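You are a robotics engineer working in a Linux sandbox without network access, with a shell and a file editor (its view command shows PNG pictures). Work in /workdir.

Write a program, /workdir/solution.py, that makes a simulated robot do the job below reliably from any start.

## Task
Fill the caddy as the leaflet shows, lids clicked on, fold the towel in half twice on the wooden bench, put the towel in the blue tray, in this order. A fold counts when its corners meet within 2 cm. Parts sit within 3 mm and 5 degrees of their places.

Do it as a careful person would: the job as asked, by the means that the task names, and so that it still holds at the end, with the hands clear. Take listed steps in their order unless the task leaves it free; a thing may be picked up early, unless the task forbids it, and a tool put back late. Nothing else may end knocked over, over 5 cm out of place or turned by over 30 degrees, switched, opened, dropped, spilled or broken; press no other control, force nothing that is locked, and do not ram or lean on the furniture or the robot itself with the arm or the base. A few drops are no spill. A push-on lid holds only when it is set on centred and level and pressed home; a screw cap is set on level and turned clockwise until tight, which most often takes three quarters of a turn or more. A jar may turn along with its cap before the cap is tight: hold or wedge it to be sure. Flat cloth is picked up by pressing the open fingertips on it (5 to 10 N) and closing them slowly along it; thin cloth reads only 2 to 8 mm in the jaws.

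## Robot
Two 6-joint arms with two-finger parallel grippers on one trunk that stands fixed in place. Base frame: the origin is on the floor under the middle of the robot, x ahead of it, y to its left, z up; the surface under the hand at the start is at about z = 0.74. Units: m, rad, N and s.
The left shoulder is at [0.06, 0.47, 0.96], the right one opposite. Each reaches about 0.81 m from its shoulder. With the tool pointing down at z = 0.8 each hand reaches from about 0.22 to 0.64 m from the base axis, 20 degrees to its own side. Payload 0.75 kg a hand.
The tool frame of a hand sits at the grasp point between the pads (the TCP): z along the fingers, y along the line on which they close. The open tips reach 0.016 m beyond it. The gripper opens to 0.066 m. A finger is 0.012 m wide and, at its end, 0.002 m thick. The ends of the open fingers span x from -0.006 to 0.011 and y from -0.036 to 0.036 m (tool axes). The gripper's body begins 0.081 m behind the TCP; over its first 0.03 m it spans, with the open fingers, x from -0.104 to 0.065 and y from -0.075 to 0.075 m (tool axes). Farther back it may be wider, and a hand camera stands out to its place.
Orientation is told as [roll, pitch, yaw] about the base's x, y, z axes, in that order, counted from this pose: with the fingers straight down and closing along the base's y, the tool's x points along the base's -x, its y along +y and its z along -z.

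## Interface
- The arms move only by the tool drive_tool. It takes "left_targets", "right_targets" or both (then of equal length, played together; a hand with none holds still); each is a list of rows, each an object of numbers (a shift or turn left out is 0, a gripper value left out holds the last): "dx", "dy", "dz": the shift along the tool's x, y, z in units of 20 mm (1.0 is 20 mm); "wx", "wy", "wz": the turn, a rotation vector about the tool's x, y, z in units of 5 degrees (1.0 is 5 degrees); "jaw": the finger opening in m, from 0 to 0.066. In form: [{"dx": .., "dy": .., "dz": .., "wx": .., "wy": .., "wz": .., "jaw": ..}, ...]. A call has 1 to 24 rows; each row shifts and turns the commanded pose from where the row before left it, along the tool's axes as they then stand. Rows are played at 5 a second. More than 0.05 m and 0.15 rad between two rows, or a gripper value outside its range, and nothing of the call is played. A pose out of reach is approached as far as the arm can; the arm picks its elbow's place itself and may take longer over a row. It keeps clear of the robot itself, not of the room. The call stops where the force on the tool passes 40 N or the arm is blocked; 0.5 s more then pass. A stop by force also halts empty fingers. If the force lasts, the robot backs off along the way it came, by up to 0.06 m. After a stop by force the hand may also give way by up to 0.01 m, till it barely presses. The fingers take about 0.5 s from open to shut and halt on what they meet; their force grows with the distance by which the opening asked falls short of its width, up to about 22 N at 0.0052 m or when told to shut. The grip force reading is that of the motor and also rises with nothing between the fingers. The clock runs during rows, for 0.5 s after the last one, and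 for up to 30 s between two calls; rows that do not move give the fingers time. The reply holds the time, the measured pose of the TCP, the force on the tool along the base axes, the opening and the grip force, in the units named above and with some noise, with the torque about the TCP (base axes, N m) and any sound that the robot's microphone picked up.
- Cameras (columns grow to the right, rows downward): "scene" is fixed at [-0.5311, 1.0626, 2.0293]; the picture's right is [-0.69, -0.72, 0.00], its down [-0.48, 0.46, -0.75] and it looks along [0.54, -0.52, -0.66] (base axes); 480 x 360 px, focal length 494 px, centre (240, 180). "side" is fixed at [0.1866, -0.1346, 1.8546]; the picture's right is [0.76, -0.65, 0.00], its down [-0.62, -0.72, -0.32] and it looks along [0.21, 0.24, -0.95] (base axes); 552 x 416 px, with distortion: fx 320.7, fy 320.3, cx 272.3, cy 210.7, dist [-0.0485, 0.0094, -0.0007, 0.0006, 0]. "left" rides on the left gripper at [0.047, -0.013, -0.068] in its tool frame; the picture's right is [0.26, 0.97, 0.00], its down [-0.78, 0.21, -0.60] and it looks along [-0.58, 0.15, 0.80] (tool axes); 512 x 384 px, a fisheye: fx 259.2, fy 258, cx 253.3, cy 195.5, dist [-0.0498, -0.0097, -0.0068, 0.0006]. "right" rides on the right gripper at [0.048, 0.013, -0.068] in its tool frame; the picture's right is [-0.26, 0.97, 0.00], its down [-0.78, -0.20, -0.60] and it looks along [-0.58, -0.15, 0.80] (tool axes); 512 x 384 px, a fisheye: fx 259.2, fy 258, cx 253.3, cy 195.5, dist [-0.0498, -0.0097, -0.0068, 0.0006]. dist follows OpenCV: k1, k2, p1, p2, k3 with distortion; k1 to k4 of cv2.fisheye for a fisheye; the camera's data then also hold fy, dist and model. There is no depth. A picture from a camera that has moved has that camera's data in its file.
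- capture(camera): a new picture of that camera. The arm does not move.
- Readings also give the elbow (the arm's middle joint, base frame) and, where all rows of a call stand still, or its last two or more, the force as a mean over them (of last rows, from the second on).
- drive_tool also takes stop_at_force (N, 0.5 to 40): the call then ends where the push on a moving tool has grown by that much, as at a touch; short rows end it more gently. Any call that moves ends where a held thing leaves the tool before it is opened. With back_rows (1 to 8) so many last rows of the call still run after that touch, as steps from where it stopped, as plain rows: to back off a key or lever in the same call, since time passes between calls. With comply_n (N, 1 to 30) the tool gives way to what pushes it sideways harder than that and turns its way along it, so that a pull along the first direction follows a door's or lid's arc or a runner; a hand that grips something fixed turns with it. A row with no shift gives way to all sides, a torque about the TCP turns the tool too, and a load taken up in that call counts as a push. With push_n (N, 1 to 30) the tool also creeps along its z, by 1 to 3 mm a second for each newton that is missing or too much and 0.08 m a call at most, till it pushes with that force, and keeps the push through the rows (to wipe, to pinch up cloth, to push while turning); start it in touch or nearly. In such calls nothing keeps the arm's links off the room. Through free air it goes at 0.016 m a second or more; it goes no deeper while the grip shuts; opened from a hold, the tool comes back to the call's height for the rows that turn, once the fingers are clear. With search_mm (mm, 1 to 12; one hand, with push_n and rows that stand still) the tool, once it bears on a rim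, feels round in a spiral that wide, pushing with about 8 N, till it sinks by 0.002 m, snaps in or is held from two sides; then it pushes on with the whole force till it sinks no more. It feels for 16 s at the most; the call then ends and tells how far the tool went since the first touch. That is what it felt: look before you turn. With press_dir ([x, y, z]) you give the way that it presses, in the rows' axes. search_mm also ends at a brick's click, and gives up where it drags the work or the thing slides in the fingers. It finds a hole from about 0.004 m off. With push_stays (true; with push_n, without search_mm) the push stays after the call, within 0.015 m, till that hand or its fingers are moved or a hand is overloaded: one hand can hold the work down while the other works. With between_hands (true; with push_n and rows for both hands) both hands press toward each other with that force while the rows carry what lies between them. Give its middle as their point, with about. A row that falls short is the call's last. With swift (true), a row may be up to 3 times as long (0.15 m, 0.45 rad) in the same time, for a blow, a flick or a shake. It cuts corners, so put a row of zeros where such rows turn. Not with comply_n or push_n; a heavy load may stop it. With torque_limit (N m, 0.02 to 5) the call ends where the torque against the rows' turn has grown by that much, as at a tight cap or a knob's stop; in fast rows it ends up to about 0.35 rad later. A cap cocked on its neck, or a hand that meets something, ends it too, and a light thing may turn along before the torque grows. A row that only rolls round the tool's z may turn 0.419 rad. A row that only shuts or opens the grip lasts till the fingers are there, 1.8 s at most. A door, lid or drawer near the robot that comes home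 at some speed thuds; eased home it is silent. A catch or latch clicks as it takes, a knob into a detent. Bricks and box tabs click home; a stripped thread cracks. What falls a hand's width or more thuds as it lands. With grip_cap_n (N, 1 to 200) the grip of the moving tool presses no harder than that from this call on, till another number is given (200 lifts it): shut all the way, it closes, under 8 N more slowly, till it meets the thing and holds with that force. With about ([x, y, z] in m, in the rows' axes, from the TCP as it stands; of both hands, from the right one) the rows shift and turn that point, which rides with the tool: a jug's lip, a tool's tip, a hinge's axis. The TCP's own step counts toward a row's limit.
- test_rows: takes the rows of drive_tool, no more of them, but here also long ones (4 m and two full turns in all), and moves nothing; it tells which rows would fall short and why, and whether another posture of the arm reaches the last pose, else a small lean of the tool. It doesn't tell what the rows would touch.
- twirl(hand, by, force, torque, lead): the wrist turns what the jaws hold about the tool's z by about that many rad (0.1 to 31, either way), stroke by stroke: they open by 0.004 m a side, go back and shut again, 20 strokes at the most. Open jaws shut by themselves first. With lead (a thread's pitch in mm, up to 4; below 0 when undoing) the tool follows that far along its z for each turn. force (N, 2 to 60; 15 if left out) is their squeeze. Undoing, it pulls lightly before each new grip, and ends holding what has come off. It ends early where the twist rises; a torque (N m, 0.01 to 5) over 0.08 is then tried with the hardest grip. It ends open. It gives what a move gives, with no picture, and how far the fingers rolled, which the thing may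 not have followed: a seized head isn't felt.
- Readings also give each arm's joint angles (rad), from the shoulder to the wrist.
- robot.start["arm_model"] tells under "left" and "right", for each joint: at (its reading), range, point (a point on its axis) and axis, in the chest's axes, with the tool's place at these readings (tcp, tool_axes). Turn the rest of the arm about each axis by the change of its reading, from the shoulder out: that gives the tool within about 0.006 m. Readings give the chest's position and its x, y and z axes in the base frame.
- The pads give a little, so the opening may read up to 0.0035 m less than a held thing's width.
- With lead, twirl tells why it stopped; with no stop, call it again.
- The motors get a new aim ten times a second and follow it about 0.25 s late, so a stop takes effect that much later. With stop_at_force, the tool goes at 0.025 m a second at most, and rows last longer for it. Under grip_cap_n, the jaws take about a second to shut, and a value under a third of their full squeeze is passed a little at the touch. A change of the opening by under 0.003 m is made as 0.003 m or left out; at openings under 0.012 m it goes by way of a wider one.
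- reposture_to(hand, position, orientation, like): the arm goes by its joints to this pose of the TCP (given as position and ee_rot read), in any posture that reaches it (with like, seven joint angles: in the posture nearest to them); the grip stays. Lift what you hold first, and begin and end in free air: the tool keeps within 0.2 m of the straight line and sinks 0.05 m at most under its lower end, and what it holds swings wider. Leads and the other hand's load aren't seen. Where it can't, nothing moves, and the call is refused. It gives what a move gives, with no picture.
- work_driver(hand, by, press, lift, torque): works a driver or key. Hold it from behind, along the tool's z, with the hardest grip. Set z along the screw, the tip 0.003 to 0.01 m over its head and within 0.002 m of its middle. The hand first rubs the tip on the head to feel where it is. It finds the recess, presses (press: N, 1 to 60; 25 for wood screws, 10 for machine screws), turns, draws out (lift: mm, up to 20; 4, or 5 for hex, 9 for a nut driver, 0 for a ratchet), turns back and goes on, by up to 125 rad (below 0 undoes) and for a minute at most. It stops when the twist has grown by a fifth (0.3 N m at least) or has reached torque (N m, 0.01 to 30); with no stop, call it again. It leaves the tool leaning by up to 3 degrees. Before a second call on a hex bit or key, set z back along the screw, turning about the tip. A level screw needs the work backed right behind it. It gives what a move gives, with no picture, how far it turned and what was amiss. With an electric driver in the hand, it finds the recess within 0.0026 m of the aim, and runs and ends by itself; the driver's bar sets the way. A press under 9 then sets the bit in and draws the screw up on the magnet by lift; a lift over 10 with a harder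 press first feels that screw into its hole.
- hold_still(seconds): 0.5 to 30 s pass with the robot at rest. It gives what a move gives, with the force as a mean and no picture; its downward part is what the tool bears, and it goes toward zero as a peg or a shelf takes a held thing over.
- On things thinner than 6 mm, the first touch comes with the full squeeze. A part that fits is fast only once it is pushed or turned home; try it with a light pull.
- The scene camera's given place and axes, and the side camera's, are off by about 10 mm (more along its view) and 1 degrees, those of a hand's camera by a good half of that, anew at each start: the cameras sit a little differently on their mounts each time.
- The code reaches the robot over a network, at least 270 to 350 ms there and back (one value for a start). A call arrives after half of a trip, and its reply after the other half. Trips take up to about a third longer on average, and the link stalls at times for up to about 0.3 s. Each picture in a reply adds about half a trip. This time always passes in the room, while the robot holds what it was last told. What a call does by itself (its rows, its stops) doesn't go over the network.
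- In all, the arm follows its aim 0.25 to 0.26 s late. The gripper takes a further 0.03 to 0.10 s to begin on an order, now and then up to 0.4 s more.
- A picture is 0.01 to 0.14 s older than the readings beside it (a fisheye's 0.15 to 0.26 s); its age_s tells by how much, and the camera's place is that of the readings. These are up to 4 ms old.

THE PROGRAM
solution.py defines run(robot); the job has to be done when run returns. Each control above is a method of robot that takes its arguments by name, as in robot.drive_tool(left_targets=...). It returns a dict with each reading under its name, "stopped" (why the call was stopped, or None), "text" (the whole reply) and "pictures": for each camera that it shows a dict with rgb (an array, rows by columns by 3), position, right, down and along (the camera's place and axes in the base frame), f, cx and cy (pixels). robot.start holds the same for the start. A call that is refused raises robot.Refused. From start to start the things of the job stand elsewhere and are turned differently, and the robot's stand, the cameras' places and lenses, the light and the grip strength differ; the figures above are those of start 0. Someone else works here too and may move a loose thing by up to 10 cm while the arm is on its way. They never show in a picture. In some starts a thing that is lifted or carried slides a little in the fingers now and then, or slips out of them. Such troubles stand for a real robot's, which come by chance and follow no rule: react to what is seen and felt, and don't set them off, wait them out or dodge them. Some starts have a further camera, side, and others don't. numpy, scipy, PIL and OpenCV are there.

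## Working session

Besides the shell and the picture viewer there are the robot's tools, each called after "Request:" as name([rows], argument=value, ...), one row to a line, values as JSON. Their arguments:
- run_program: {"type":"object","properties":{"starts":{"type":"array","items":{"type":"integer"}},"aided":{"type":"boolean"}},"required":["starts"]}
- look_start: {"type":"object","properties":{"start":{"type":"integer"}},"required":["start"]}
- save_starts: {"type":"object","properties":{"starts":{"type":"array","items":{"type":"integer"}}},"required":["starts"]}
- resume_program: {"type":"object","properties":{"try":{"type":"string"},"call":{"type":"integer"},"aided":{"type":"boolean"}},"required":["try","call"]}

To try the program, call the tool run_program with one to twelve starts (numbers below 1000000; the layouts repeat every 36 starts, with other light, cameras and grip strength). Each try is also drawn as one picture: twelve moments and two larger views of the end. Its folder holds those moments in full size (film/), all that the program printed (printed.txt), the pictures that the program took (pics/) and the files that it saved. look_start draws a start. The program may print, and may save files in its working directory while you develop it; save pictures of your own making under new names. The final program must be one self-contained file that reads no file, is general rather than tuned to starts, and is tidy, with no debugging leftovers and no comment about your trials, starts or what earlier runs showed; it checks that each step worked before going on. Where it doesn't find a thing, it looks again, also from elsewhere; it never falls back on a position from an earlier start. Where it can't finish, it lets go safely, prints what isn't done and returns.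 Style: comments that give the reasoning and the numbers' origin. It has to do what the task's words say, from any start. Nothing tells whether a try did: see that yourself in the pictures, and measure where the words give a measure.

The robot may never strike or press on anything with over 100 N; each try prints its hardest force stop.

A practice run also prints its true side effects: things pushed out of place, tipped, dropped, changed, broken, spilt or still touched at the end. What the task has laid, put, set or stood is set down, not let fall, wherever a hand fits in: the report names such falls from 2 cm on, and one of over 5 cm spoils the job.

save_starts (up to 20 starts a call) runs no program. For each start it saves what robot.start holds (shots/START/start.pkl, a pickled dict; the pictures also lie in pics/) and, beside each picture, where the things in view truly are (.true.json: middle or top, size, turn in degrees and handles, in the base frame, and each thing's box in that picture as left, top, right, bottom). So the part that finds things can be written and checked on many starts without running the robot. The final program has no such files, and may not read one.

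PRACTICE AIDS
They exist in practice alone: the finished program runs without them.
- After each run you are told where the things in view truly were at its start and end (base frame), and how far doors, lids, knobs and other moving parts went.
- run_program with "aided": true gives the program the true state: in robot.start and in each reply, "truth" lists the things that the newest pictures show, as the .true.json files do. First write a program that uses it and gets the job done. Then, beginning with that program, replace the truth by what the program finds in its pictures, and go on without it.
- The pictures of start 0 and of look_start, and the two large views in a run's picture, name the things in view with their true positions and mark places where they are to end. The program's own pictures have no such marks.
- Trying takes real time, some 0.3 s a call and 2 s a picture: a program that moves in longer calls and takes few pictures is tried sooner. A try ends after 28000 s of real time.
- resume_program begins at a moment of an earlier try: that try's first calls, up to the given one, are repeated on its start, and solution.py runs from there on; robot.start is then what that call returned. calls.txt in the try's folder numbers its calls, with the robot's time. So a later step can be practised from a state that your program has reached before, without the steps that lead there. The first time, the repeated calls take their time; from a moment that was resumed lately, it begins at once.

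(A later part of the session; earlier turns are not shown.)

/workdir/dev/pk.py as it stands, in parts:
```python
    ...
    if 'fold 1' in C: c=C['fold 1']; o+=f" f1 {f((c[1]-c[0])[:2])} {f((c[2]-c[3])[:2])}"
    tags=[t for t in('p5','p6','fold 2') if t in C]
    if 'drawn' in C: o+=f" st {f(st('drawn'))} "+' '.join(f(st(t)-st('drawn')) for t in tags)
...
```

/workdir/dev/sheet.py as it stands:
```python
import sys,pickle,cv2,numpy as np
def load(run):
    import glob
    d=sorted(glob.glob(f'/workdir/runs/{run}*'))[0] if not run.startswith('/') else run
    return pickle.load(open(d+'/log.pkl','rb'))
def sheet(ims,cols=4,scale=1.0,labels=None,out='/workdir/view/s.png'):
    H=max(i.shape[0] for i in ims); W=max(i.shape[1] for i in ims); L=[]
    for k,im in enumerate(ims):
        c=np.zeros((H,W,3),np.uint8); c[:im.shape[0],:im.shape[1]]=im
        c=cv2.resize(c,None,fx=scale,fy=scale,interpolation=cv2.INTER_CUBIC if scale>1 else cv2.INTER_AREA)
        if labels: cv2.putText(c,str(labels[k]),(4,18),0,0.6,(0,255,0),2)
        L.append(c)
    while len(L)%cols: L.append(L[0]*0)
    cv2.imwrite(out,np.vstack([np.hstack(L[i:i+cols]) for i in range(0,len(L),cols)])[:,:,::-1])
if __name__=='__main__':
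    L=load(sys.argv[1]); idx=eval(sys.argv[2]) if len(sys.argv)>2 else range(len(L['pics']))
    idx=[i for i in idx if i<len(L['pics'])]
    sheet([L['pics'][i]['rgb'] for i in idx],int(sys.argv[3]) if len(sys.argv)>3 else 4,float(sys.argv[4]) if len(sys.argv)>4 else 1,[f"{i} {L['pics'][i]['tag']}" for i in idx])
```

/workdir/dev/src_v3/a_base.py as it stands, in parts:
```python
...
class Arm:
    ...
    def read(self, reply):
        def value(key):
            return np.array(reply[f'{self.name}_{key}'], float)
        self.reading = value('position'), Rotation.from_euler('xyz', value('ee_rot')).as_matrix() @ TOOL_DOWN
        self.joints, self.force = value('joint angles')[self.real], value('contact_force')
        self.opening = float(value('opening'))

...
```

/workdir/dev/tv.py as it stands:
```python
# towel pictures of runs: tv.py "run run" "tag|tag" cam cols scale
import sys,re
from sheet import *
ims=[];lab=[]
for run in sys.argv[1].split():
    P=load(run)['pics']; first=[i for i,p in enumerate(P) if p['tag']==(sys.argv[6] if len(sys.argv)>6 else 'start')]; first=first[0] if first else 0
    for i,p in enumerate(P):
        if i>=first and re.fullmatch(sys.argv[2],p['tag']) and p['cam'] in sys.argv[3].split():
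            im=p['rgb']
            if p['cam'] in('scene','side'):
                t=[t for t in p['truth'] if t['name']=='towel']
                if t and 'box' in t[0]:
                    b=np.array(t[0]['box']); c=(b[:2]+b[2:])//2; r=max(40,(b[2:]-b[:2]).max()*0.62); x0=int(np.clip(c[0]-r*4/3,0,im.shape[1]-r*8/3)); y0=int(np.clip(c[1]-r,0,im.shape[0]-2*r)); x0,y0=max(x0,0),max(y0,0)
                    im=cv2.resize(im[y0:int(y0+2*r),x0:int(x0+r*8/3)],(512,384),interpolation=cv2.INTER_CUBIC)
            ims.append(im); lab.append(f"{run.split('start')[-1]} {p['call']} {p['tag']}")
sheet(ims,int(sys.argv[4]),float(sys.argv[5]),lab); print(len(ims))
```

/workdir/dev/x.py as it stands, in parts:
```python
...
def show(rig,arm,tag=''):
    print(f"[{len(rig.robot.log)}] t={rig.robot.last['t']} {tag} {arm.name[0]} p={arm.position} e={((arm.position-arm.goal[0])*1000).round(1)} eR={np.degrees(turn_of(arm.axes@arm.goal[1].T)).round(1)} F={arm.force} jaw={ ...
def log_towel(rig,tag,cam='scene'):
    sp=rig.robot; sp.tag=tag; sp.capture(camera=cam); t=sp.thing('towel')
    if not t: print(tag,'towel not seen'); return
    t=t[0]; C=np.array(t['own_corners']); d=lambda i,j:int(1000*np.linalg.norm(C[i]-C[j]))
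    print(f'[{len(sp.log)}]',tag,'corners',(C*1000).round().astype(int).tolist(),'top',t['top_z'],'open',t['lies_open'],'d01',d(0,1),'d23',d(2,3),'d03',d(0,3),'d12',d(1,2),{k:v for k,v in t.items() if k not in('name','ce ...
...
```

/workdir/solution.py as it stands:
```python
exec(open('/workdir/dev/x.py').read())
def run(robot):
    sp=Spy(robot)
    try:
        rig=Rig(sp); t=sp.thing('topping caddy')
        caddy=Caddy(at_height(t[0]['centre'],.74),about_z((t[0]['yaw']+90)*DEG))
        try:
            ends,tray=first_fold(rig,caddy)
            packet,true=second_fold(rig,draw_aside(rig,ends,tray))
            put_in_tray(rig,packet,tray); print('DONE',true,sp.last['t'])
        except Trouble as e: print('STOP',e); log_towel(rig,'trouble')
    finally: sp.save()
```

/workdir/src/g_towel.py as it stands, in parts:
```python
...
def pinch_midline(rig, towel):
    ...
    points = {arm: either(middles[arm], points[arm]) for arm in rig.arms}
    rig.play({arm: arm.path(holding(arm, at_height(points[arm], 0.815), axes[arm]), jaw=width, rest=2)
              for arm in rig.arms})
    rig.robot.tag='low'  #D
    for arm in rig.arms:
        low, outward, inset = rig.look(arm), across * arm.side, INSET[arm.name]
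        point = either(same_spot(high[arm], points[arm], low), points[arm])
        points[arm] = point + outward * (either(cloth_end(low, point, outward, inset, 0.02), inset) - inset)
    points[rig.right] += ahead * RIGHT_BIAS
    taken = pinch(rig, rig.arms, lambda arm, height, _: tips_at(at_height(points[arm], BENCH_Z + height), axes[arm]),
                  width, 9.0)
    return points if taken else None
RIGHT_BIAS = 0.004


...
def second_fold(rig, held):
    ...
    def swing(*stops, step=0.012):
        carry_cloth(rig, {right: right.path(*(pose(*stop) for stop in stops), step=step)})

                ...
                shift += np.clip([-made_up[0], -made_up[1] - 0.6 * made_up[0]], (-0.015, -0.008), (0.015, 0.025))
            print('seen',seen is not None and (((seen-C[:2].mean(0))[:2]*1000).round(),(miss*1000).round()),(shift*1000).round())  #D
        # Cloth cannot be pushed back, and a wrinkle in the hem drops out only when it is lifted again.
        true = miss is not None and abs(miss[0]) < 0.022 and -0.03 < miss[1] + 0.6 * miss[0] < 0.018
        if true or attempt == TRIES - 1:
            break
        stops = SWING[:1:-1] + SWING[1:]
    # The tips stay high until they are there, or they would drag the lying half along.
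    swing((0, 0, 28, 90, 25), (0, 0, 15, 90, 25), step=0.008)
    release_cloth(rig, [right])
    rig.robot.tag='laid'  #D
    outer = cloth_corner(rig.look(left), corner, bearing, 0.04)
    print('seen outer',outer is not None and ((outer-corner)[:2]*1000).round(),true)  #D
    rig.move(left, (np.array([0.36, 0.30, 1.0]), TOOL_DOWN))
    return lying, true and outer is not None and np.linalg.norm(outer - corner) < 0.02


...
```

```bash
cd /workdir; python dev/pk.py 061 v; cat runs/061_start144/out.txt | cut -c1-220
```

```text
144 f1 10,9 -2,8 st 464,99 0,0 -11,12 len  |p4 52,-70 |p5 27,-28 |fold 2 14,-12 15,-14 -2,7 S=27 top 22 |in tray 18,-23 18,-23 -2,5 S=34 top 53 j3.1
     static [-5. 4.] bearing -1.0 | (array([-6., 1.]), array([ 2., -12.])) [0. 4.] | (array([-4., -0.]), array([ 0., -4.])) [-0. 8.] | outer [-10. 12.] True
145 f1 21,10 2,11 st 466,92 0,0 0,0 len  |p4 49,-90 |p5 28,-57 |fold 2 8,2 6,-51 1,11 S=62 top 32 |in tray 7,-4 13,-47 -3,9 S=59 top 55 j3.5
     static [2. 3.] bearing -2.6 | False [0. 0.] | (array([ 5., 24.]), array([ 4., -7.])) [-4. 4.] | outer [ 3. -0.] True
[10] start corners [[286, -179, 741], [604, -183, 741], [611, 279, 741], [294, 282, 743]] top 0.743 open 1.0 d01 318 d23 317 d03 461 d12 462 
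pinched [0.002, 0.002]
[28] fold 1 corners [[450, -189, 742], [460, -180, 741], [454, 278, 742], [456, 270, 741]] top 0.777 open 0.5 d01 13 d23 8 d03 459 d12 458 
[35] drawn corners [[360, -299, 746], [371, -287, 746], [463, 102, 742], [465, 96, 741]] top 0.872 open 0.45 d01 16 d23 6 d03 408 d12 399 
seen static [-5.  4.] bearing -1.0
[38] p4 corners [[515, 30, 742], [517, 28, 741], [463, 103, 742], [465, 96, 741]] top 0.785 open 0.32 d01 3 d23 7 d03 82 d12 92 
seen (array([-6.,  1.]), array([  2., -12.])) [0. 4.]
[41] p5 corners [[490, 72, 742], [492, 71, 741], [463, 103, 742], [465, 96, 741]] top 0.788 open 0.29 d01 2 d23 7 d03 34 d12 43 
seen (array([-4., -0.]), array([ 0., -4.])) [-0.  8.]
seen outer [-10.  12.] True
[52] fold 2 corners [[468, 95, 744], [469, 93, 743], [452, 114, 742], [454, 107, 741]] top 0.762 open 0.28 d01 2 d23 7 d03 18 d12 27 
scoop room 0.07650118816184753 29.999999999999996 -0.007499999999999979
pinched [0.0031]
four jaw 0.0031
[64] across corners [[474, -241, 749], [474, -241, 747], [453, -214, 747], [456, -219, 746]] top 0.806 open 0.27 d01 2 d23 5 d03 28 d12 34 
[70] in tray corners [[475, -243, 749], [475, -243, 747], [455, -215, 747], [457, -220, 746]] top 0.793 open 0.25 d01 2 d23 5 d03 29 d12 34 
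in tray 0.9058695652173913 0.0
DONE True 148.8
```

```bash
cd /workdir; sed -n 30,150p dev/sol_peel.py; python dev/pk.py 059 v;  python dev/pk.py 058 v
```

```text
    for arm in ends:
        stops = [arm.goal, pose(arm, hanging - 0.03, hanging - 0.025), pose(arm, 0.05, 0.045, 0.4), pose(arm, 0, 0.012, 1)]
        paths[arm] = [row for a, b, count in zip(stops, stops[1:], (8, 11, 5)) for row in between(a, b, count, 0.0)]
    rig.play(paths)
def corner_in(view,guess,bearing,slack,ignore=None):
    radius=22; span=round(slack*1000)
    points=Patch(at_height(guess,BENCH_Z+0.002),bearing,[(span+radius)/500]*2).grid(0.001)
    votes=view.at(points,cloth_evidence(view))
    if ignore is not None: votes=np.where((((points-ignore[0])@ignore[1].T)<0.004).all(-1),np.minimum(votes,0),votes)
    a,b=np.mgrid[-radius:radius+1,-radius:radius+1]
    inside=(a<=0)&(b<=0); ring=~inside&(np.maximum(a,b)<=10)
    kernel=(inside/inside.sum()-ring/ring.sum()).astype(np.float32)/2
    score=cv2.matchTemplate(votes.astype(np.float32),kernel,cv2.TM_CCORR)
    cell=np.unravel_index(np.argmax(score),score.shape)
    return points[cell[0]+radius,cell[1]+radius],score[cell]
def scoop(rig,arm,point,outward,width,tilt,gap,depth,push=6.0):
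    ahead=np.cross(outward,UP); ahead*=np.sign(ahead[0])
    rig.move(arm,holding(arm,at_height(point,BENCH_Z+0.08),tool_axes(angle_of(ahead))),jaw=OPEN,rest=2)
    rig.robot.tag='hover'; end=cloth_end(rig.look(arm),at_height(point,BENCH_Z+0.014),outward,0.0); print('edge',end)
    if end is None: return None
    point=at_height(point+outward*end,BENCH_Z)
    axes=turn(np.cross(UP,outward)*tilt)@tool_axes(angle_of(ahead))
    axes=arm.leaned(at_height(point-outward*depth,BENCH_Z+TIP),axes,ahead)
    inward=axes[:,1]*np.sign(-axes[:,1]@outward)
    def pose(out,h,jaw): return tips_at(point+outward*out+UP*h+inward*jaw/2,axes)
    for h,step in((0.04,0.02),(0.02,0.01),(0.016,0.01)): rig.move(arm,pose(gap,h,width),step=step,jaw=width)
    rig.play({arm:arm.path(pose(gap,0,width),step=0.005,rest=0)+[(*pose(gap,0,width),width,push/2)]*2},free=False)
    h=arm.position[2]-arm.goal[0][2]; show(rig,arm,'touch')
    rig.play({arm:[(*pose(gap,h,width),width,push)]},free=False)
    jaws=[*np.arange(width-0.0035,0,-0.0035),0,0,0]
    def row(jaw,f): return (*pose(gap-(gap+depth)*(1-jaw/width),h,jaw),jaw,f)
    for _ in range(3):
        if rig.play({arm:[row(j,push) for j in jaws]},free=False): break
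        jaws=[j for j in jaws if j<arm.opening]+[0]
    show(rig,arm,'shut')
    rig.play({arm:[row(0,push/2)]+arm.path((row(0,0)[0]+UP*0.02,None),step=0.007)})
    return point-outward*depth,axes
def transfer(rig,packet,tray,c):
    right=rig.right
    rig.robot.tag='packet'
    packet,views=find_near(rig,'folded towel',[right],cloth_evidence,packet,0.07,12*DEG); ahead,across=packet.ways
    length=either(cloth_end(views[right],packet.middle,across,PACKET[1]/2),PACKET[1]/2)
    held,axes=scoop(rig,right,packet.middle-across*PACKET[1]/2+ahead*c.get('fwd',0)/1000,-across,c['w']/1000,c['tilt']*DEG,c['gap']/1000,c['d']/1000)
    trailing=(packet.middle-held)@across+length
    print('four jaw',right.opening,'trail',trailing); rig.robot.tag='held'; rig.look(right)
    line=tray.middle+tray.ways[0]*np.clip((held-tray.middle)@tray.ways[0],-0.03,0.03)
    def tips(point,z,tilt,bearing=tray.bearing): return holding(right,at_height(point,z),tool_axes(bearing,tilt*DEG,bearing+90*DEG))
    end=0.103-0.010-trailing; t=c['tilt']; H=0.74+c.get('h',100)/1000
    rig.move(right,tips(held-across*0.015,0.79,t,packet.bearing),tips(held-across*0.06,H,t,packet.bearing),step=0.012)
    rig.move(right,tips(line+tray.ways[1]*0.02,H,t),tips(line+tray.ways[1]*end,TRAY_FLOOR+0.04,t),step=0.012)
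    rig.move(right,tips(line+tray.ways[1]*max(end+0.01,-0.082),TRAY_FLOOR+0.022,10),step=0.008)
    release_cloth(rig,[right])
    rig.move(right,(at_height(tray.middle-AHEAD*0.09,0.93),TOOL_DOWN),jaw=OPEN,rest=2)
    snap(rig,'in tray',right)
def both(rig,caddy,way):
    left,right=rig.arms
    for _ in range(TRIES):
        towel, tray = find_towel_and_tray(rig)
        points = pinch_midline(rig, towel)
        if points: break
        rig.play({arm: arm.path(holding(arm, at_height(arm.goal[0], 0.97), arm.goal[1])) for arm in rig.arms})
    rig.play({arm: arm.path(holding(arm, at_height(points[arm], 0.905), hem_axes(arm, towel.bearing)), step=0.015, rest=0) for arm in rig.arms})
    half = np.linalg.norm(points[left] - points[right]) / 2 - 0.002
    fold = strip_place(towel, tray, caddy)
    lay(rig, {arm: (fold + [0, arm.side * half, 0], hem_axes(arm, 0.0)) for arm in rig.arms}, AHEAD, 0.14, 25 * DEG)
    snap(rig,'fold 1')
    Y=np.array([0,1.,0])
    yl=min(fold[1]+half,tray.grid(0.01)[...,1].max()+0.05+0.19)
    L=np.array([fold[0],yl,BENCH_Z])
    fr=dict(L=L,b=0.0)
    def pose(u,v,h,yaw,trail=0):
        b=yaw*DEG+fr['b']
        return holding(right,fr['L']+along(fr['b'])*u-along(fr['b']+90*DEG)*v+UP*h,turn(np.cross(along(b-90*DEG),UP)*trail*DEG)@tool_axes(b))
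    def tip(tag): print('tip',tag,((right.position+right.axes[:,2]*TIP)*1000).round().astype(int).tolist(),np.degrees(right.joints[5]).round(),right.opening,((left.position+left.axes[:,2]*TIP)*1000).round())
    tip('fold 1')
    h=0.11; drawn=fold[1]+half-yl; u0,dv=0,0
    la=left.goal[1]; ra=pose(0,0.35,h,-90)[1]; n=max(8,int(drawn/0.012))
    rows={left:[],right:[]}; r0=right.goal[1]
    for t in np.arange(1,n+1)/n:
        k=min(1,t*2); p=L+Y*drawn*(1-t); z=0.012+(h-0.012)*k; u=u0*k
        rows[left].append((*holding(left,p+UP*0.012,la),0.0))
        rows[right].append((*holding(right,p+AHEAD*u-Y*(math.sqrt((2*half)**2-z*z-u*u)-0.012*z/h)+UP*z,turn(turn_of(ra@r0.T)*k)@r0),0.0))
    rig.play(rows); tip('drawn')
    release_cloth(rig,[left])
    rig.move(left,holding(left,at_height(L+[0.03,0.07,0],0.90),tool_axes(-45*DEG)),holding(left,at_height(L+[0.075,0.14,0],0.935),tool_axes(0,20*DEG,-90*DEG)),jaw=OPEN,rest=2)
    C=snap(rig,'drawn'); view=rig.look(left)
    corner,q=corner_in(view,L+[0.133,0.02,0],0,0.05)
    ends=[cloth_end(view,corner-Y*d,AHEAD,0.0,0.045) for d in(0.02,0.13)]
    bearing=math.atan2(ends[1]-ends[0],0.11) if None not in ends else 0.0
    ways=np.array([along(bearing),along(bearing+90*DEG)])
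    corner,q=corner_in(view,corner,bearing,0.01)
    side=[cloth_end(view,corner-ways[0]*d,ways[1],0.0,0.03) for d in(0.02,0.11)]
    print('seen static',((corner-C[2:].mean(0))[:2]*1000).round(),'q %.2f'%q,'bearing %.1f'%(bearing/DEG),'side %.1f'%((side[0]-side[1])/0.09/DEG if None not in side else 99),'rel L',((corner-L)[:2]*1000).round())
    fr.update(L=at_height(corner-ways[0]*0.139-ways[1]*(0.030+dv),BENCH_Z),b=bearing)
    rig.move(right,*[pose(*w) for w in[(0.045,0.30,0.16,-70),(0.075,0.25,0.165,-35),(0.10,0.215,0.155,-10),(0.12,0.175,0.135,10,5),(0.125,0.128,0.115,30,10),(0.115,0.087,0.09,45,15),(0.094,0.047,0.068,60,20)]],step=0.012,rest=0)
    du=dv=0.0; AIM=np.array([0.0,0.006])
    for tag,(u,v,h,yaw,trail),expect,gain in(('p4',(0.06,0.018,0.045,73,22),(0.046,-0.058),(0,0.35)),('p5',(0.028,0.004,0.032,82,25),(0.025,-0.026),(0.9,0.7))):
        rig.move(right,pose(u+du,v+dv,h,yaw,trail),step=0.012); C=snap(rig,tag); tip(tag)
        c,q=corner_in(rig.look(left),corner+np.array(expect)@ways[:,:],bearing-u*5,0.06,(corner,ways))
        e=ways@(c-corner); miss=e-expect-AIM
        if q>0.6: du-=np.clip(gain[0]*miss[0],-0.015,0.015); dv+=np.clip(gain[1]*miss[1]+0.6*gain[0]*miss[0],-0.025,0.006)
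        print('seen',tag,((c-C[:2].mean(0))[:2]*1000).round(),'q %.2f'%q,'e',(e*1000).round(),'d %.0f,%.0f'%(du*1000,dv*1000))
    rig.move(right,pose(du,dv,0.028,90,25),step=0.008); snap(rig,'p6',left)
    rig.move(right,pose(du,dv,0.015,90,25),step=0.008); tip('fold 2')
    release_cloth(rig,[right])
    packet=Patch(corner-ways[0]*0.078-ways[1]*0.112,bearing,PACKET)
    rig.move(right,holding(right,at_height(packet.middle-AHEAD*0.04,0.93),tool_axes(0)),jaw=OPEN,rest=2)
    snap(rig,'fold 2',right)
    exec(open('/workdir/dev/replay.py').read().split('def freeze')[1].split('if __name__')[0].join(['def freeze','']),globals())
    pickle.dump(dict(arms=freeze(rig),packet=vars(packet),tray=vars(tray),call=len(rig.robot.log)),open('state.pkl','wb'))
    transfer(rig,packet,tray,way)
def run(robot):
    sp=Spy(robot); rig=Rig(sp); n=startno()
    t=[t for t in robot.start['truth'] if 'caddy' in t['name']]
    caddy=Caddy(at_height(t[0]['centre'],.74),about_z((t[0]['yaw']+90)*DEG)) if t else Caddy([0.35,0.4,.74])
    c=[dict(w=36,tilt=40,gap=10,d=12),dict(w=36,tilt=30,gap=10,d=17)][n%2]
    print('VAR',*c.values())
    try: both(rig,caddy,c)
    except Trouble as e: print('STOP',e)
    finally: sp.save()
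138 36 40 10 12 f1 10,5 1,6 st 460,48 0,0 0,0 0,0 len 135 116 133 134 133 |p4 48,-53 |p5 22,-18 |fold 2 -8,12 -3,8 1,5 S=15 top 31 |in tray -8,12 -3,8 1,5 S=15 top 31 ![56] STOPPED stopped in row 6 (right hand): the force on the ![57] STOPPED stopped in row 1 (right hand): the force on the ![58] STOPPED stopped in 
     static [5. 1.] q 0.90 bearing -2.6 side -5.7 rel L [141. 15.] | p4 [ 6. -4.] q 0.90 e [ 51. -55.] d 0,-1 | p5 [ 7. -3.] q 0.82 e [ 25. -21.] d 0,-2
139 36 30 10 17 f1 12,6 1,7 st 459,50 0,0 0,0 0,0 len 136 116 136 137 136 |p4 40,-56 |p5 19,-26 |fold 2 -9,14 -5,8 2,7 S=17 top 35 |in tray -9,14 -5,7 2,6 S=17 top 33 j0.0
     static [-1. 0.] q 0.91 bearing -6.7 side -4.5 rel L [148. 20.] | p4 [-8. 3.] q 0.71 e [ 39. -49.] d 0,1 | p5 [ 1. -2.] q 0.80 e [ 24. -26.] d 1,-3
140 36 40 10 12 f1 12,6 0,6 st 456,52 0,0 -1,1 -1,1 len 140 117 141 141 141 |p4 49,-90 |p5 28,-31 |fold 2 0,3 5,5 -1,6 S=9 top 41 |in tray -3,12 3,8 -3,7 S=13 top 47 j4.3
     static [2. 6.] q 0.91 bearing 0.5 side -5.7 rel L [135. 21.] | p4 [3. 7.] q 0.85 e [ 49. -89.] d 0,-13 | p5 [3. 5.] q 0.87 e [ 28. -32.] d -3,-20
141 36 30 10 17 f1 12,8 -1,8 st 461,44 0,1 0,1 0,1 len 142 114 139 141 141 |p4 48,-52 |p5 20,-8 |fold 2 -6,11 -5,11 -1,8 S=15 top 30 |in tray -6,10 -6,12 -2,8 S=16 top 49 j3.1
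     static [-5. 8.] q 0.92 bearing -2.6 side -3.8 rel L [131. 20.] | p4 [-6. 4.] q 0.70 e [ 49. -53.] d 0,-0 | p5 [-4. 1.] q 0.76 e [ 22. -13.] d 3,3
142 36 40 10 12 f1 12,6 -1,5 st 498,0 0,0 0,0 0,0 len 139 112 138 139 138 |p4 60,-50 |p5 30,-12 |fold 2 -6,15 -3,10 0,6 S=17 top 29 |in tray -3,13 -2,12 -1,6 S=14 top 48 j2.2
     static [8. 6.] q 0.91 bearing 0.0 side -3.8 rel L [135. 18.] | p4 [9. 3.] q 0.76 e [ 61. -52.] d 0,-0 | p5 [9. 4.] q 0.89 e [ 31. -13.] d -5,6
143 36 30 10 17 f1 13,6 1,7 st 464,52 0,1 -1,1 -1,1 len 140 115 145 147 147 |p4 50,-86 |p5 30,-22 |fold 2 -1,12 4,13 1,7 S=14 top 41 |in tray -1,11 3,12 0,7 S=13 top 51 j4.3
     static [-2. 4.] q 0.90 bearing -2.1 side -4.5 rel L [139. 20.] | p4 [-4. 5.] q 0.81 e [ 51. -84.] d 0,-11 | p5 [-3. 0.] q 0.89 e [ 29. -25.] d -4,-12
137 {w=60, tilt=30, gap=10, d=40} len  |fold 2 23,-17 25,-25 -2,7 S=42 top 32 |in tray 20,-38 21,-43 -1,4 S=52 top 54 j10.9
     
```

```bash
cd /workdir; cat runs/061_start145/out.txt | cut -c1-220; cd dev; python tv.py "061_start144 061_start145" "static|p4|p5|laid" "left" 4 0.8
```

```text
[10] start corners [[286, -179, 741], [604, -183, 741], [611, 279, 741], [294, 282, 743]] top 0.743 open 1.0 d01 318 d23 317 d03 461 d12 462 
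pinched [0.002, 0.0026]
[28] fold 1 corners [[427, -196, 742], [448, -186, 741], [467, 275, 742], [465, 264, 741]] top 0.773 open 0.5 d01 23 d23 11 d03 461 d12 461 
[35] drawn corners [[340, -260, 746], [356, -257, 746], [467, 97, 742], [465, 87, 741]] top 0.865 open 0.43 d01 16 d23 10 d03 368 d12 371 
seen static [2. 3.] bearing -2.6
[38] p4 corners [[523, 28, 741], [506, -23, 741], [466, 98, 742], [465, 87, 741]] top 0.782 open 0.32 d01 53 d23 11 d03 82 d12 127 
seen False [0. 0.]
[41] p5 corners [[498, 62, 741], [489, 9, 741], [466, 98, 742], [465, 87, 741]] top 0.782 open 0.29 d01 53 d23 11 d03 41 d12 91 
seen (array([ 5., 24.]), array([ 4., -7.])) [-4.  4.]
seen outer [ 3. -0.] True
[52] fold 2 corners [[473, 89, 744], [471, 36, 744], [466, 98, 743], [465, 87, 741]] top 0.772 open 0.28 d01 53 d23 11 d03 8 d12 62 
scoop room 0.06474837611628007 29.999999999999996 -0.003499999999999975
pinched [0.0035]
four jaw 0.0035
[64] across corners [[451, -223, 749], [458, -266, 749], [441, -212, 760], [444, -219, 746]] top 0.817 open 0.25 d01 43 d23 15 d03 8 d12 57 
[70] in tray corners [[452, -225, 749], [458, -268, 749], [442, -212, 756], [445, -221, 746]] top 0.795 open 0.25 d01 43 d23 13 d03 8 d12 58 
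in tray 0.8881521739130435 0.0
DONE True 143.1
8
```

View /workdir/view/s.png

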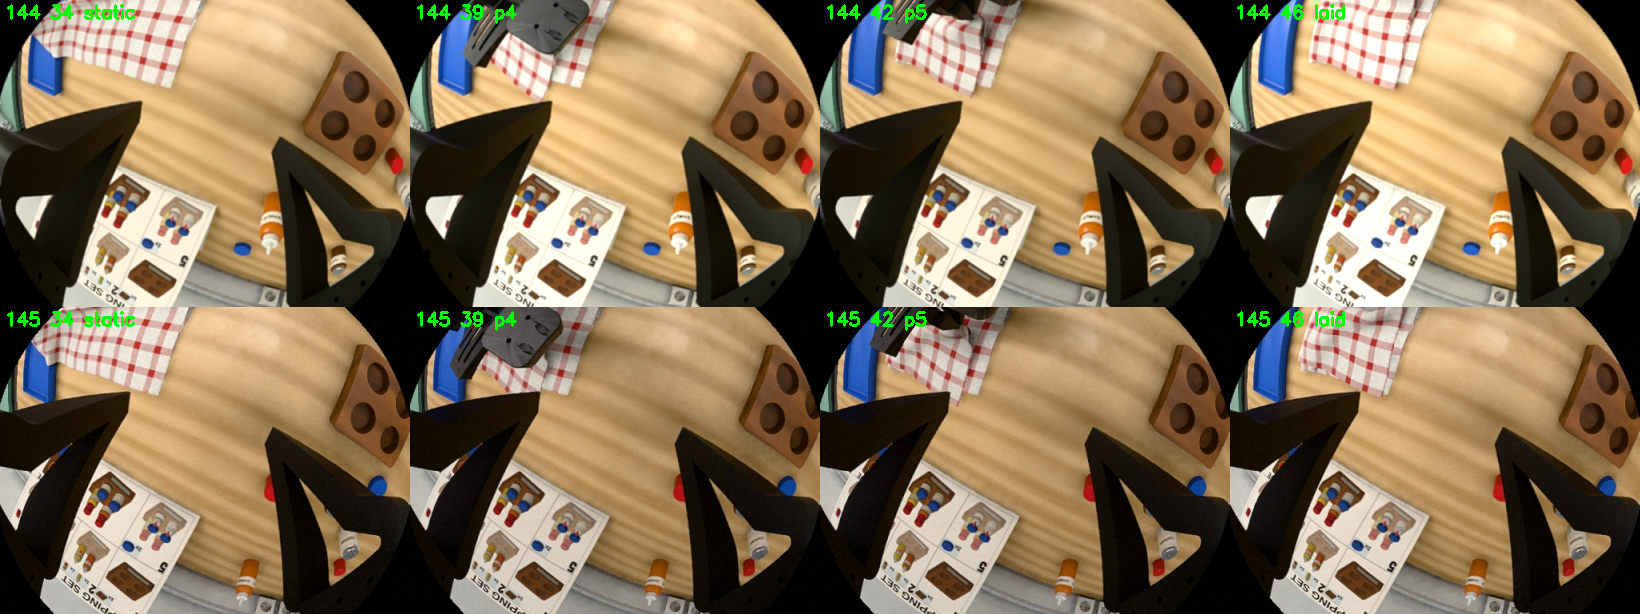

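```bash
cd /workdir; for d in runs/059_* runs/057_* runs/056_*; do echo $d $(grep -h "tip fold 1" $d/out.txt | cut -c1-70) $(grep -h "fold 1 corners" $d/out.txt | cut -d' ' -f5-16); done; for d in runs/059_*; do grep -h "drawn corners" $d/out.txt | cut -c1-120;  done; ls -la --time-style=full-iso runs/061_start14*/ | grep -E "out.txt|calls|film.png"; ls -la --time-style=full-iso solution.py
```

```text
runs/059_start138 tip fold 1 [316, -161, 759] 141.0 0.0023 [323. 255. 757.] [[441, -194, 741], [451, -189, 741], [458, 273, 742], [457, 267, 741]]
runs/059_start139 tip fold 1 [304, -152, 762] 146.0 0.0021 [311. 242. 758.] [[427, -193, 742], [439, -187, 741], [463, 274, 742], [462, 267, 741]]
runs/059_start140 tip fold 1 [316, -155, 758] 143.0 0.0022 [320. 256. 758.] [[444, -196, 741], [456, -190, 741], [451, 272, 742], [451, 266, 741]]
runs/059_start141 tip fold 1 [320, -151, 760] 139.0 0.0023 [322. 248. 758.] [[450, -190, 742], [462, -182, 741], [453, 279, 742], [454, 271, 741]]
runs/059_start142 tip fold 1 [364, -200, 762] 130.0 0.0022 [372. 210. 756.] [[489, -246, 742], [501, -240, 741], [507, 221, 742], [508, 216, 741]]
runs/059_start143 tip fold 1 [316, -150, 761] 138.0 0.0021 [323. 248. 758.] [[442, -194, 741], [455, -188, 741], [463, 274, 742], [462, 267, 741]]
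runs/057_start137
runs/056_start137
[31] drawn corners [[328, -309, 746], [333, -303, 746], [461, 50, 742], [460, 45, 741]] top 0.868 open 0.4 d01 7 d23 5 d
[31] drawn corners [[320, -298, 746], [325, -291, 746], [460, 53, 742], [458, 46, 741]] top 0.868 open 0.39 d01 8 d23 7 
[31] drawn corners [[349, -307, 746], [358, -299, 746], [455, 55, 742], [456, 49, 741]] top 0.869 open 0.39 d01 12 d23 6
[31] drawn corners [[353, -319, 747], [361, -312, 747], [461, 48, 742], [461, 40, 741]] top 0.867 open 0.41 d01 10 d23 8
[31] drawn corners [[373, -358, 746], [386, -350, 747], [498, 3, 742], [499, -2, 741]] top 0.864 open 0.42 d01 15 d23 5 
[31] drawn corners [[354, -309, 746], [361, -301, 747], [465, 56, 742], [464, 49, 741]] top 0.868 open 0.4 d01 10 d23 7 
-rw-r--r--   1 agent agent     1401 1970-01-01 00:00:00.000000000 +0000 calls.txt
-rw-r--r--   1 agent agent  1415565 1970-01-01 00:00:00.000000000 +0000 film.png
-rw-r--r--   1 agent agent     1440 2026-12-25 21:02:18.195557008 +0000 out.txt
-rw-r--r--   1 agent agent     1401 1970-01-01 00:00:00.000000000 +0000 calls.txt
-rw-r--r--   1 agent agent  1435046 1970-01-01 00:00:00.000000000 +0000 film.png
-rw-r--r--   1 agent agent     1407 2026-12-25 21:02:12.399557064 +0000 out.txt
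-rw-r--r-- 1 agent agent 504 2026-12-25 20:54:39.938674805 +0000 solution.py
```

```bash
cd /workdir/dev; python tv.py "061_start144 061_start145 059_start143" "fold 1|drawn|p4|p5|fold 2" "scene" 5 0.62 cal
```

```text
15
```

View /workdir/view/s.png

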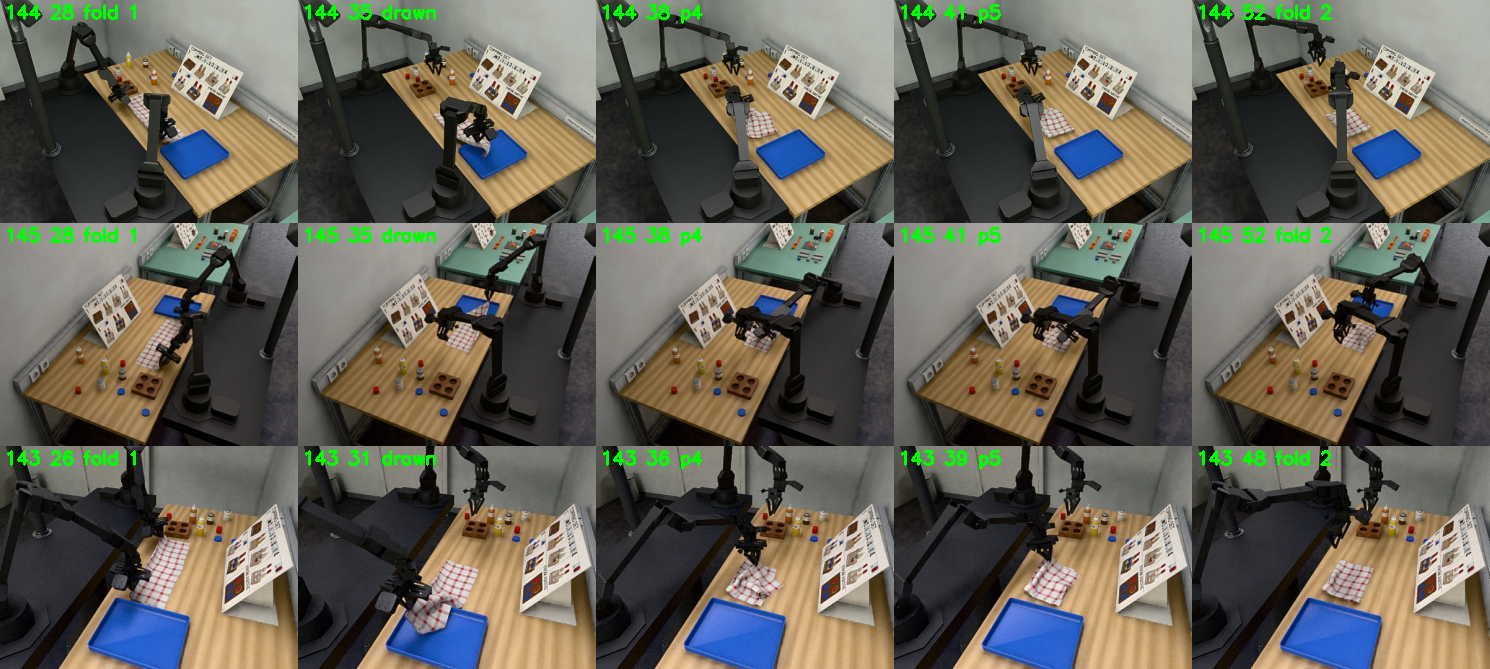

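```bash
cd /workdir; python - <<'E'
s=open('src/g_towel.py').read()
s=s.replace("    points[rig.right] += ahead * RIGHT_BIAS\n","").replace("RIGHT_BIAS = 0.004\n","")
s=s.replace("""    swing((0, 0, 28, 90, 25), (0, 0, 15, 90, 25), step=0.008)
""","""    for height in (28, 15):
        swing((0, 0, height, 90, 25), step=0.008)
        log_towel(rig,'p6' if height==28 else 'p7'); show(rig,right)  #D
""")
open('src/g_towel.py','w').write(s)
s=open('dev/pk.py').read()
s=s.replace("('p5','p6','fold 2')","('p5','p6','p7','fold 2')")
open('dev/pk.py','w').write(s)
E
```

```text
(no output)
```

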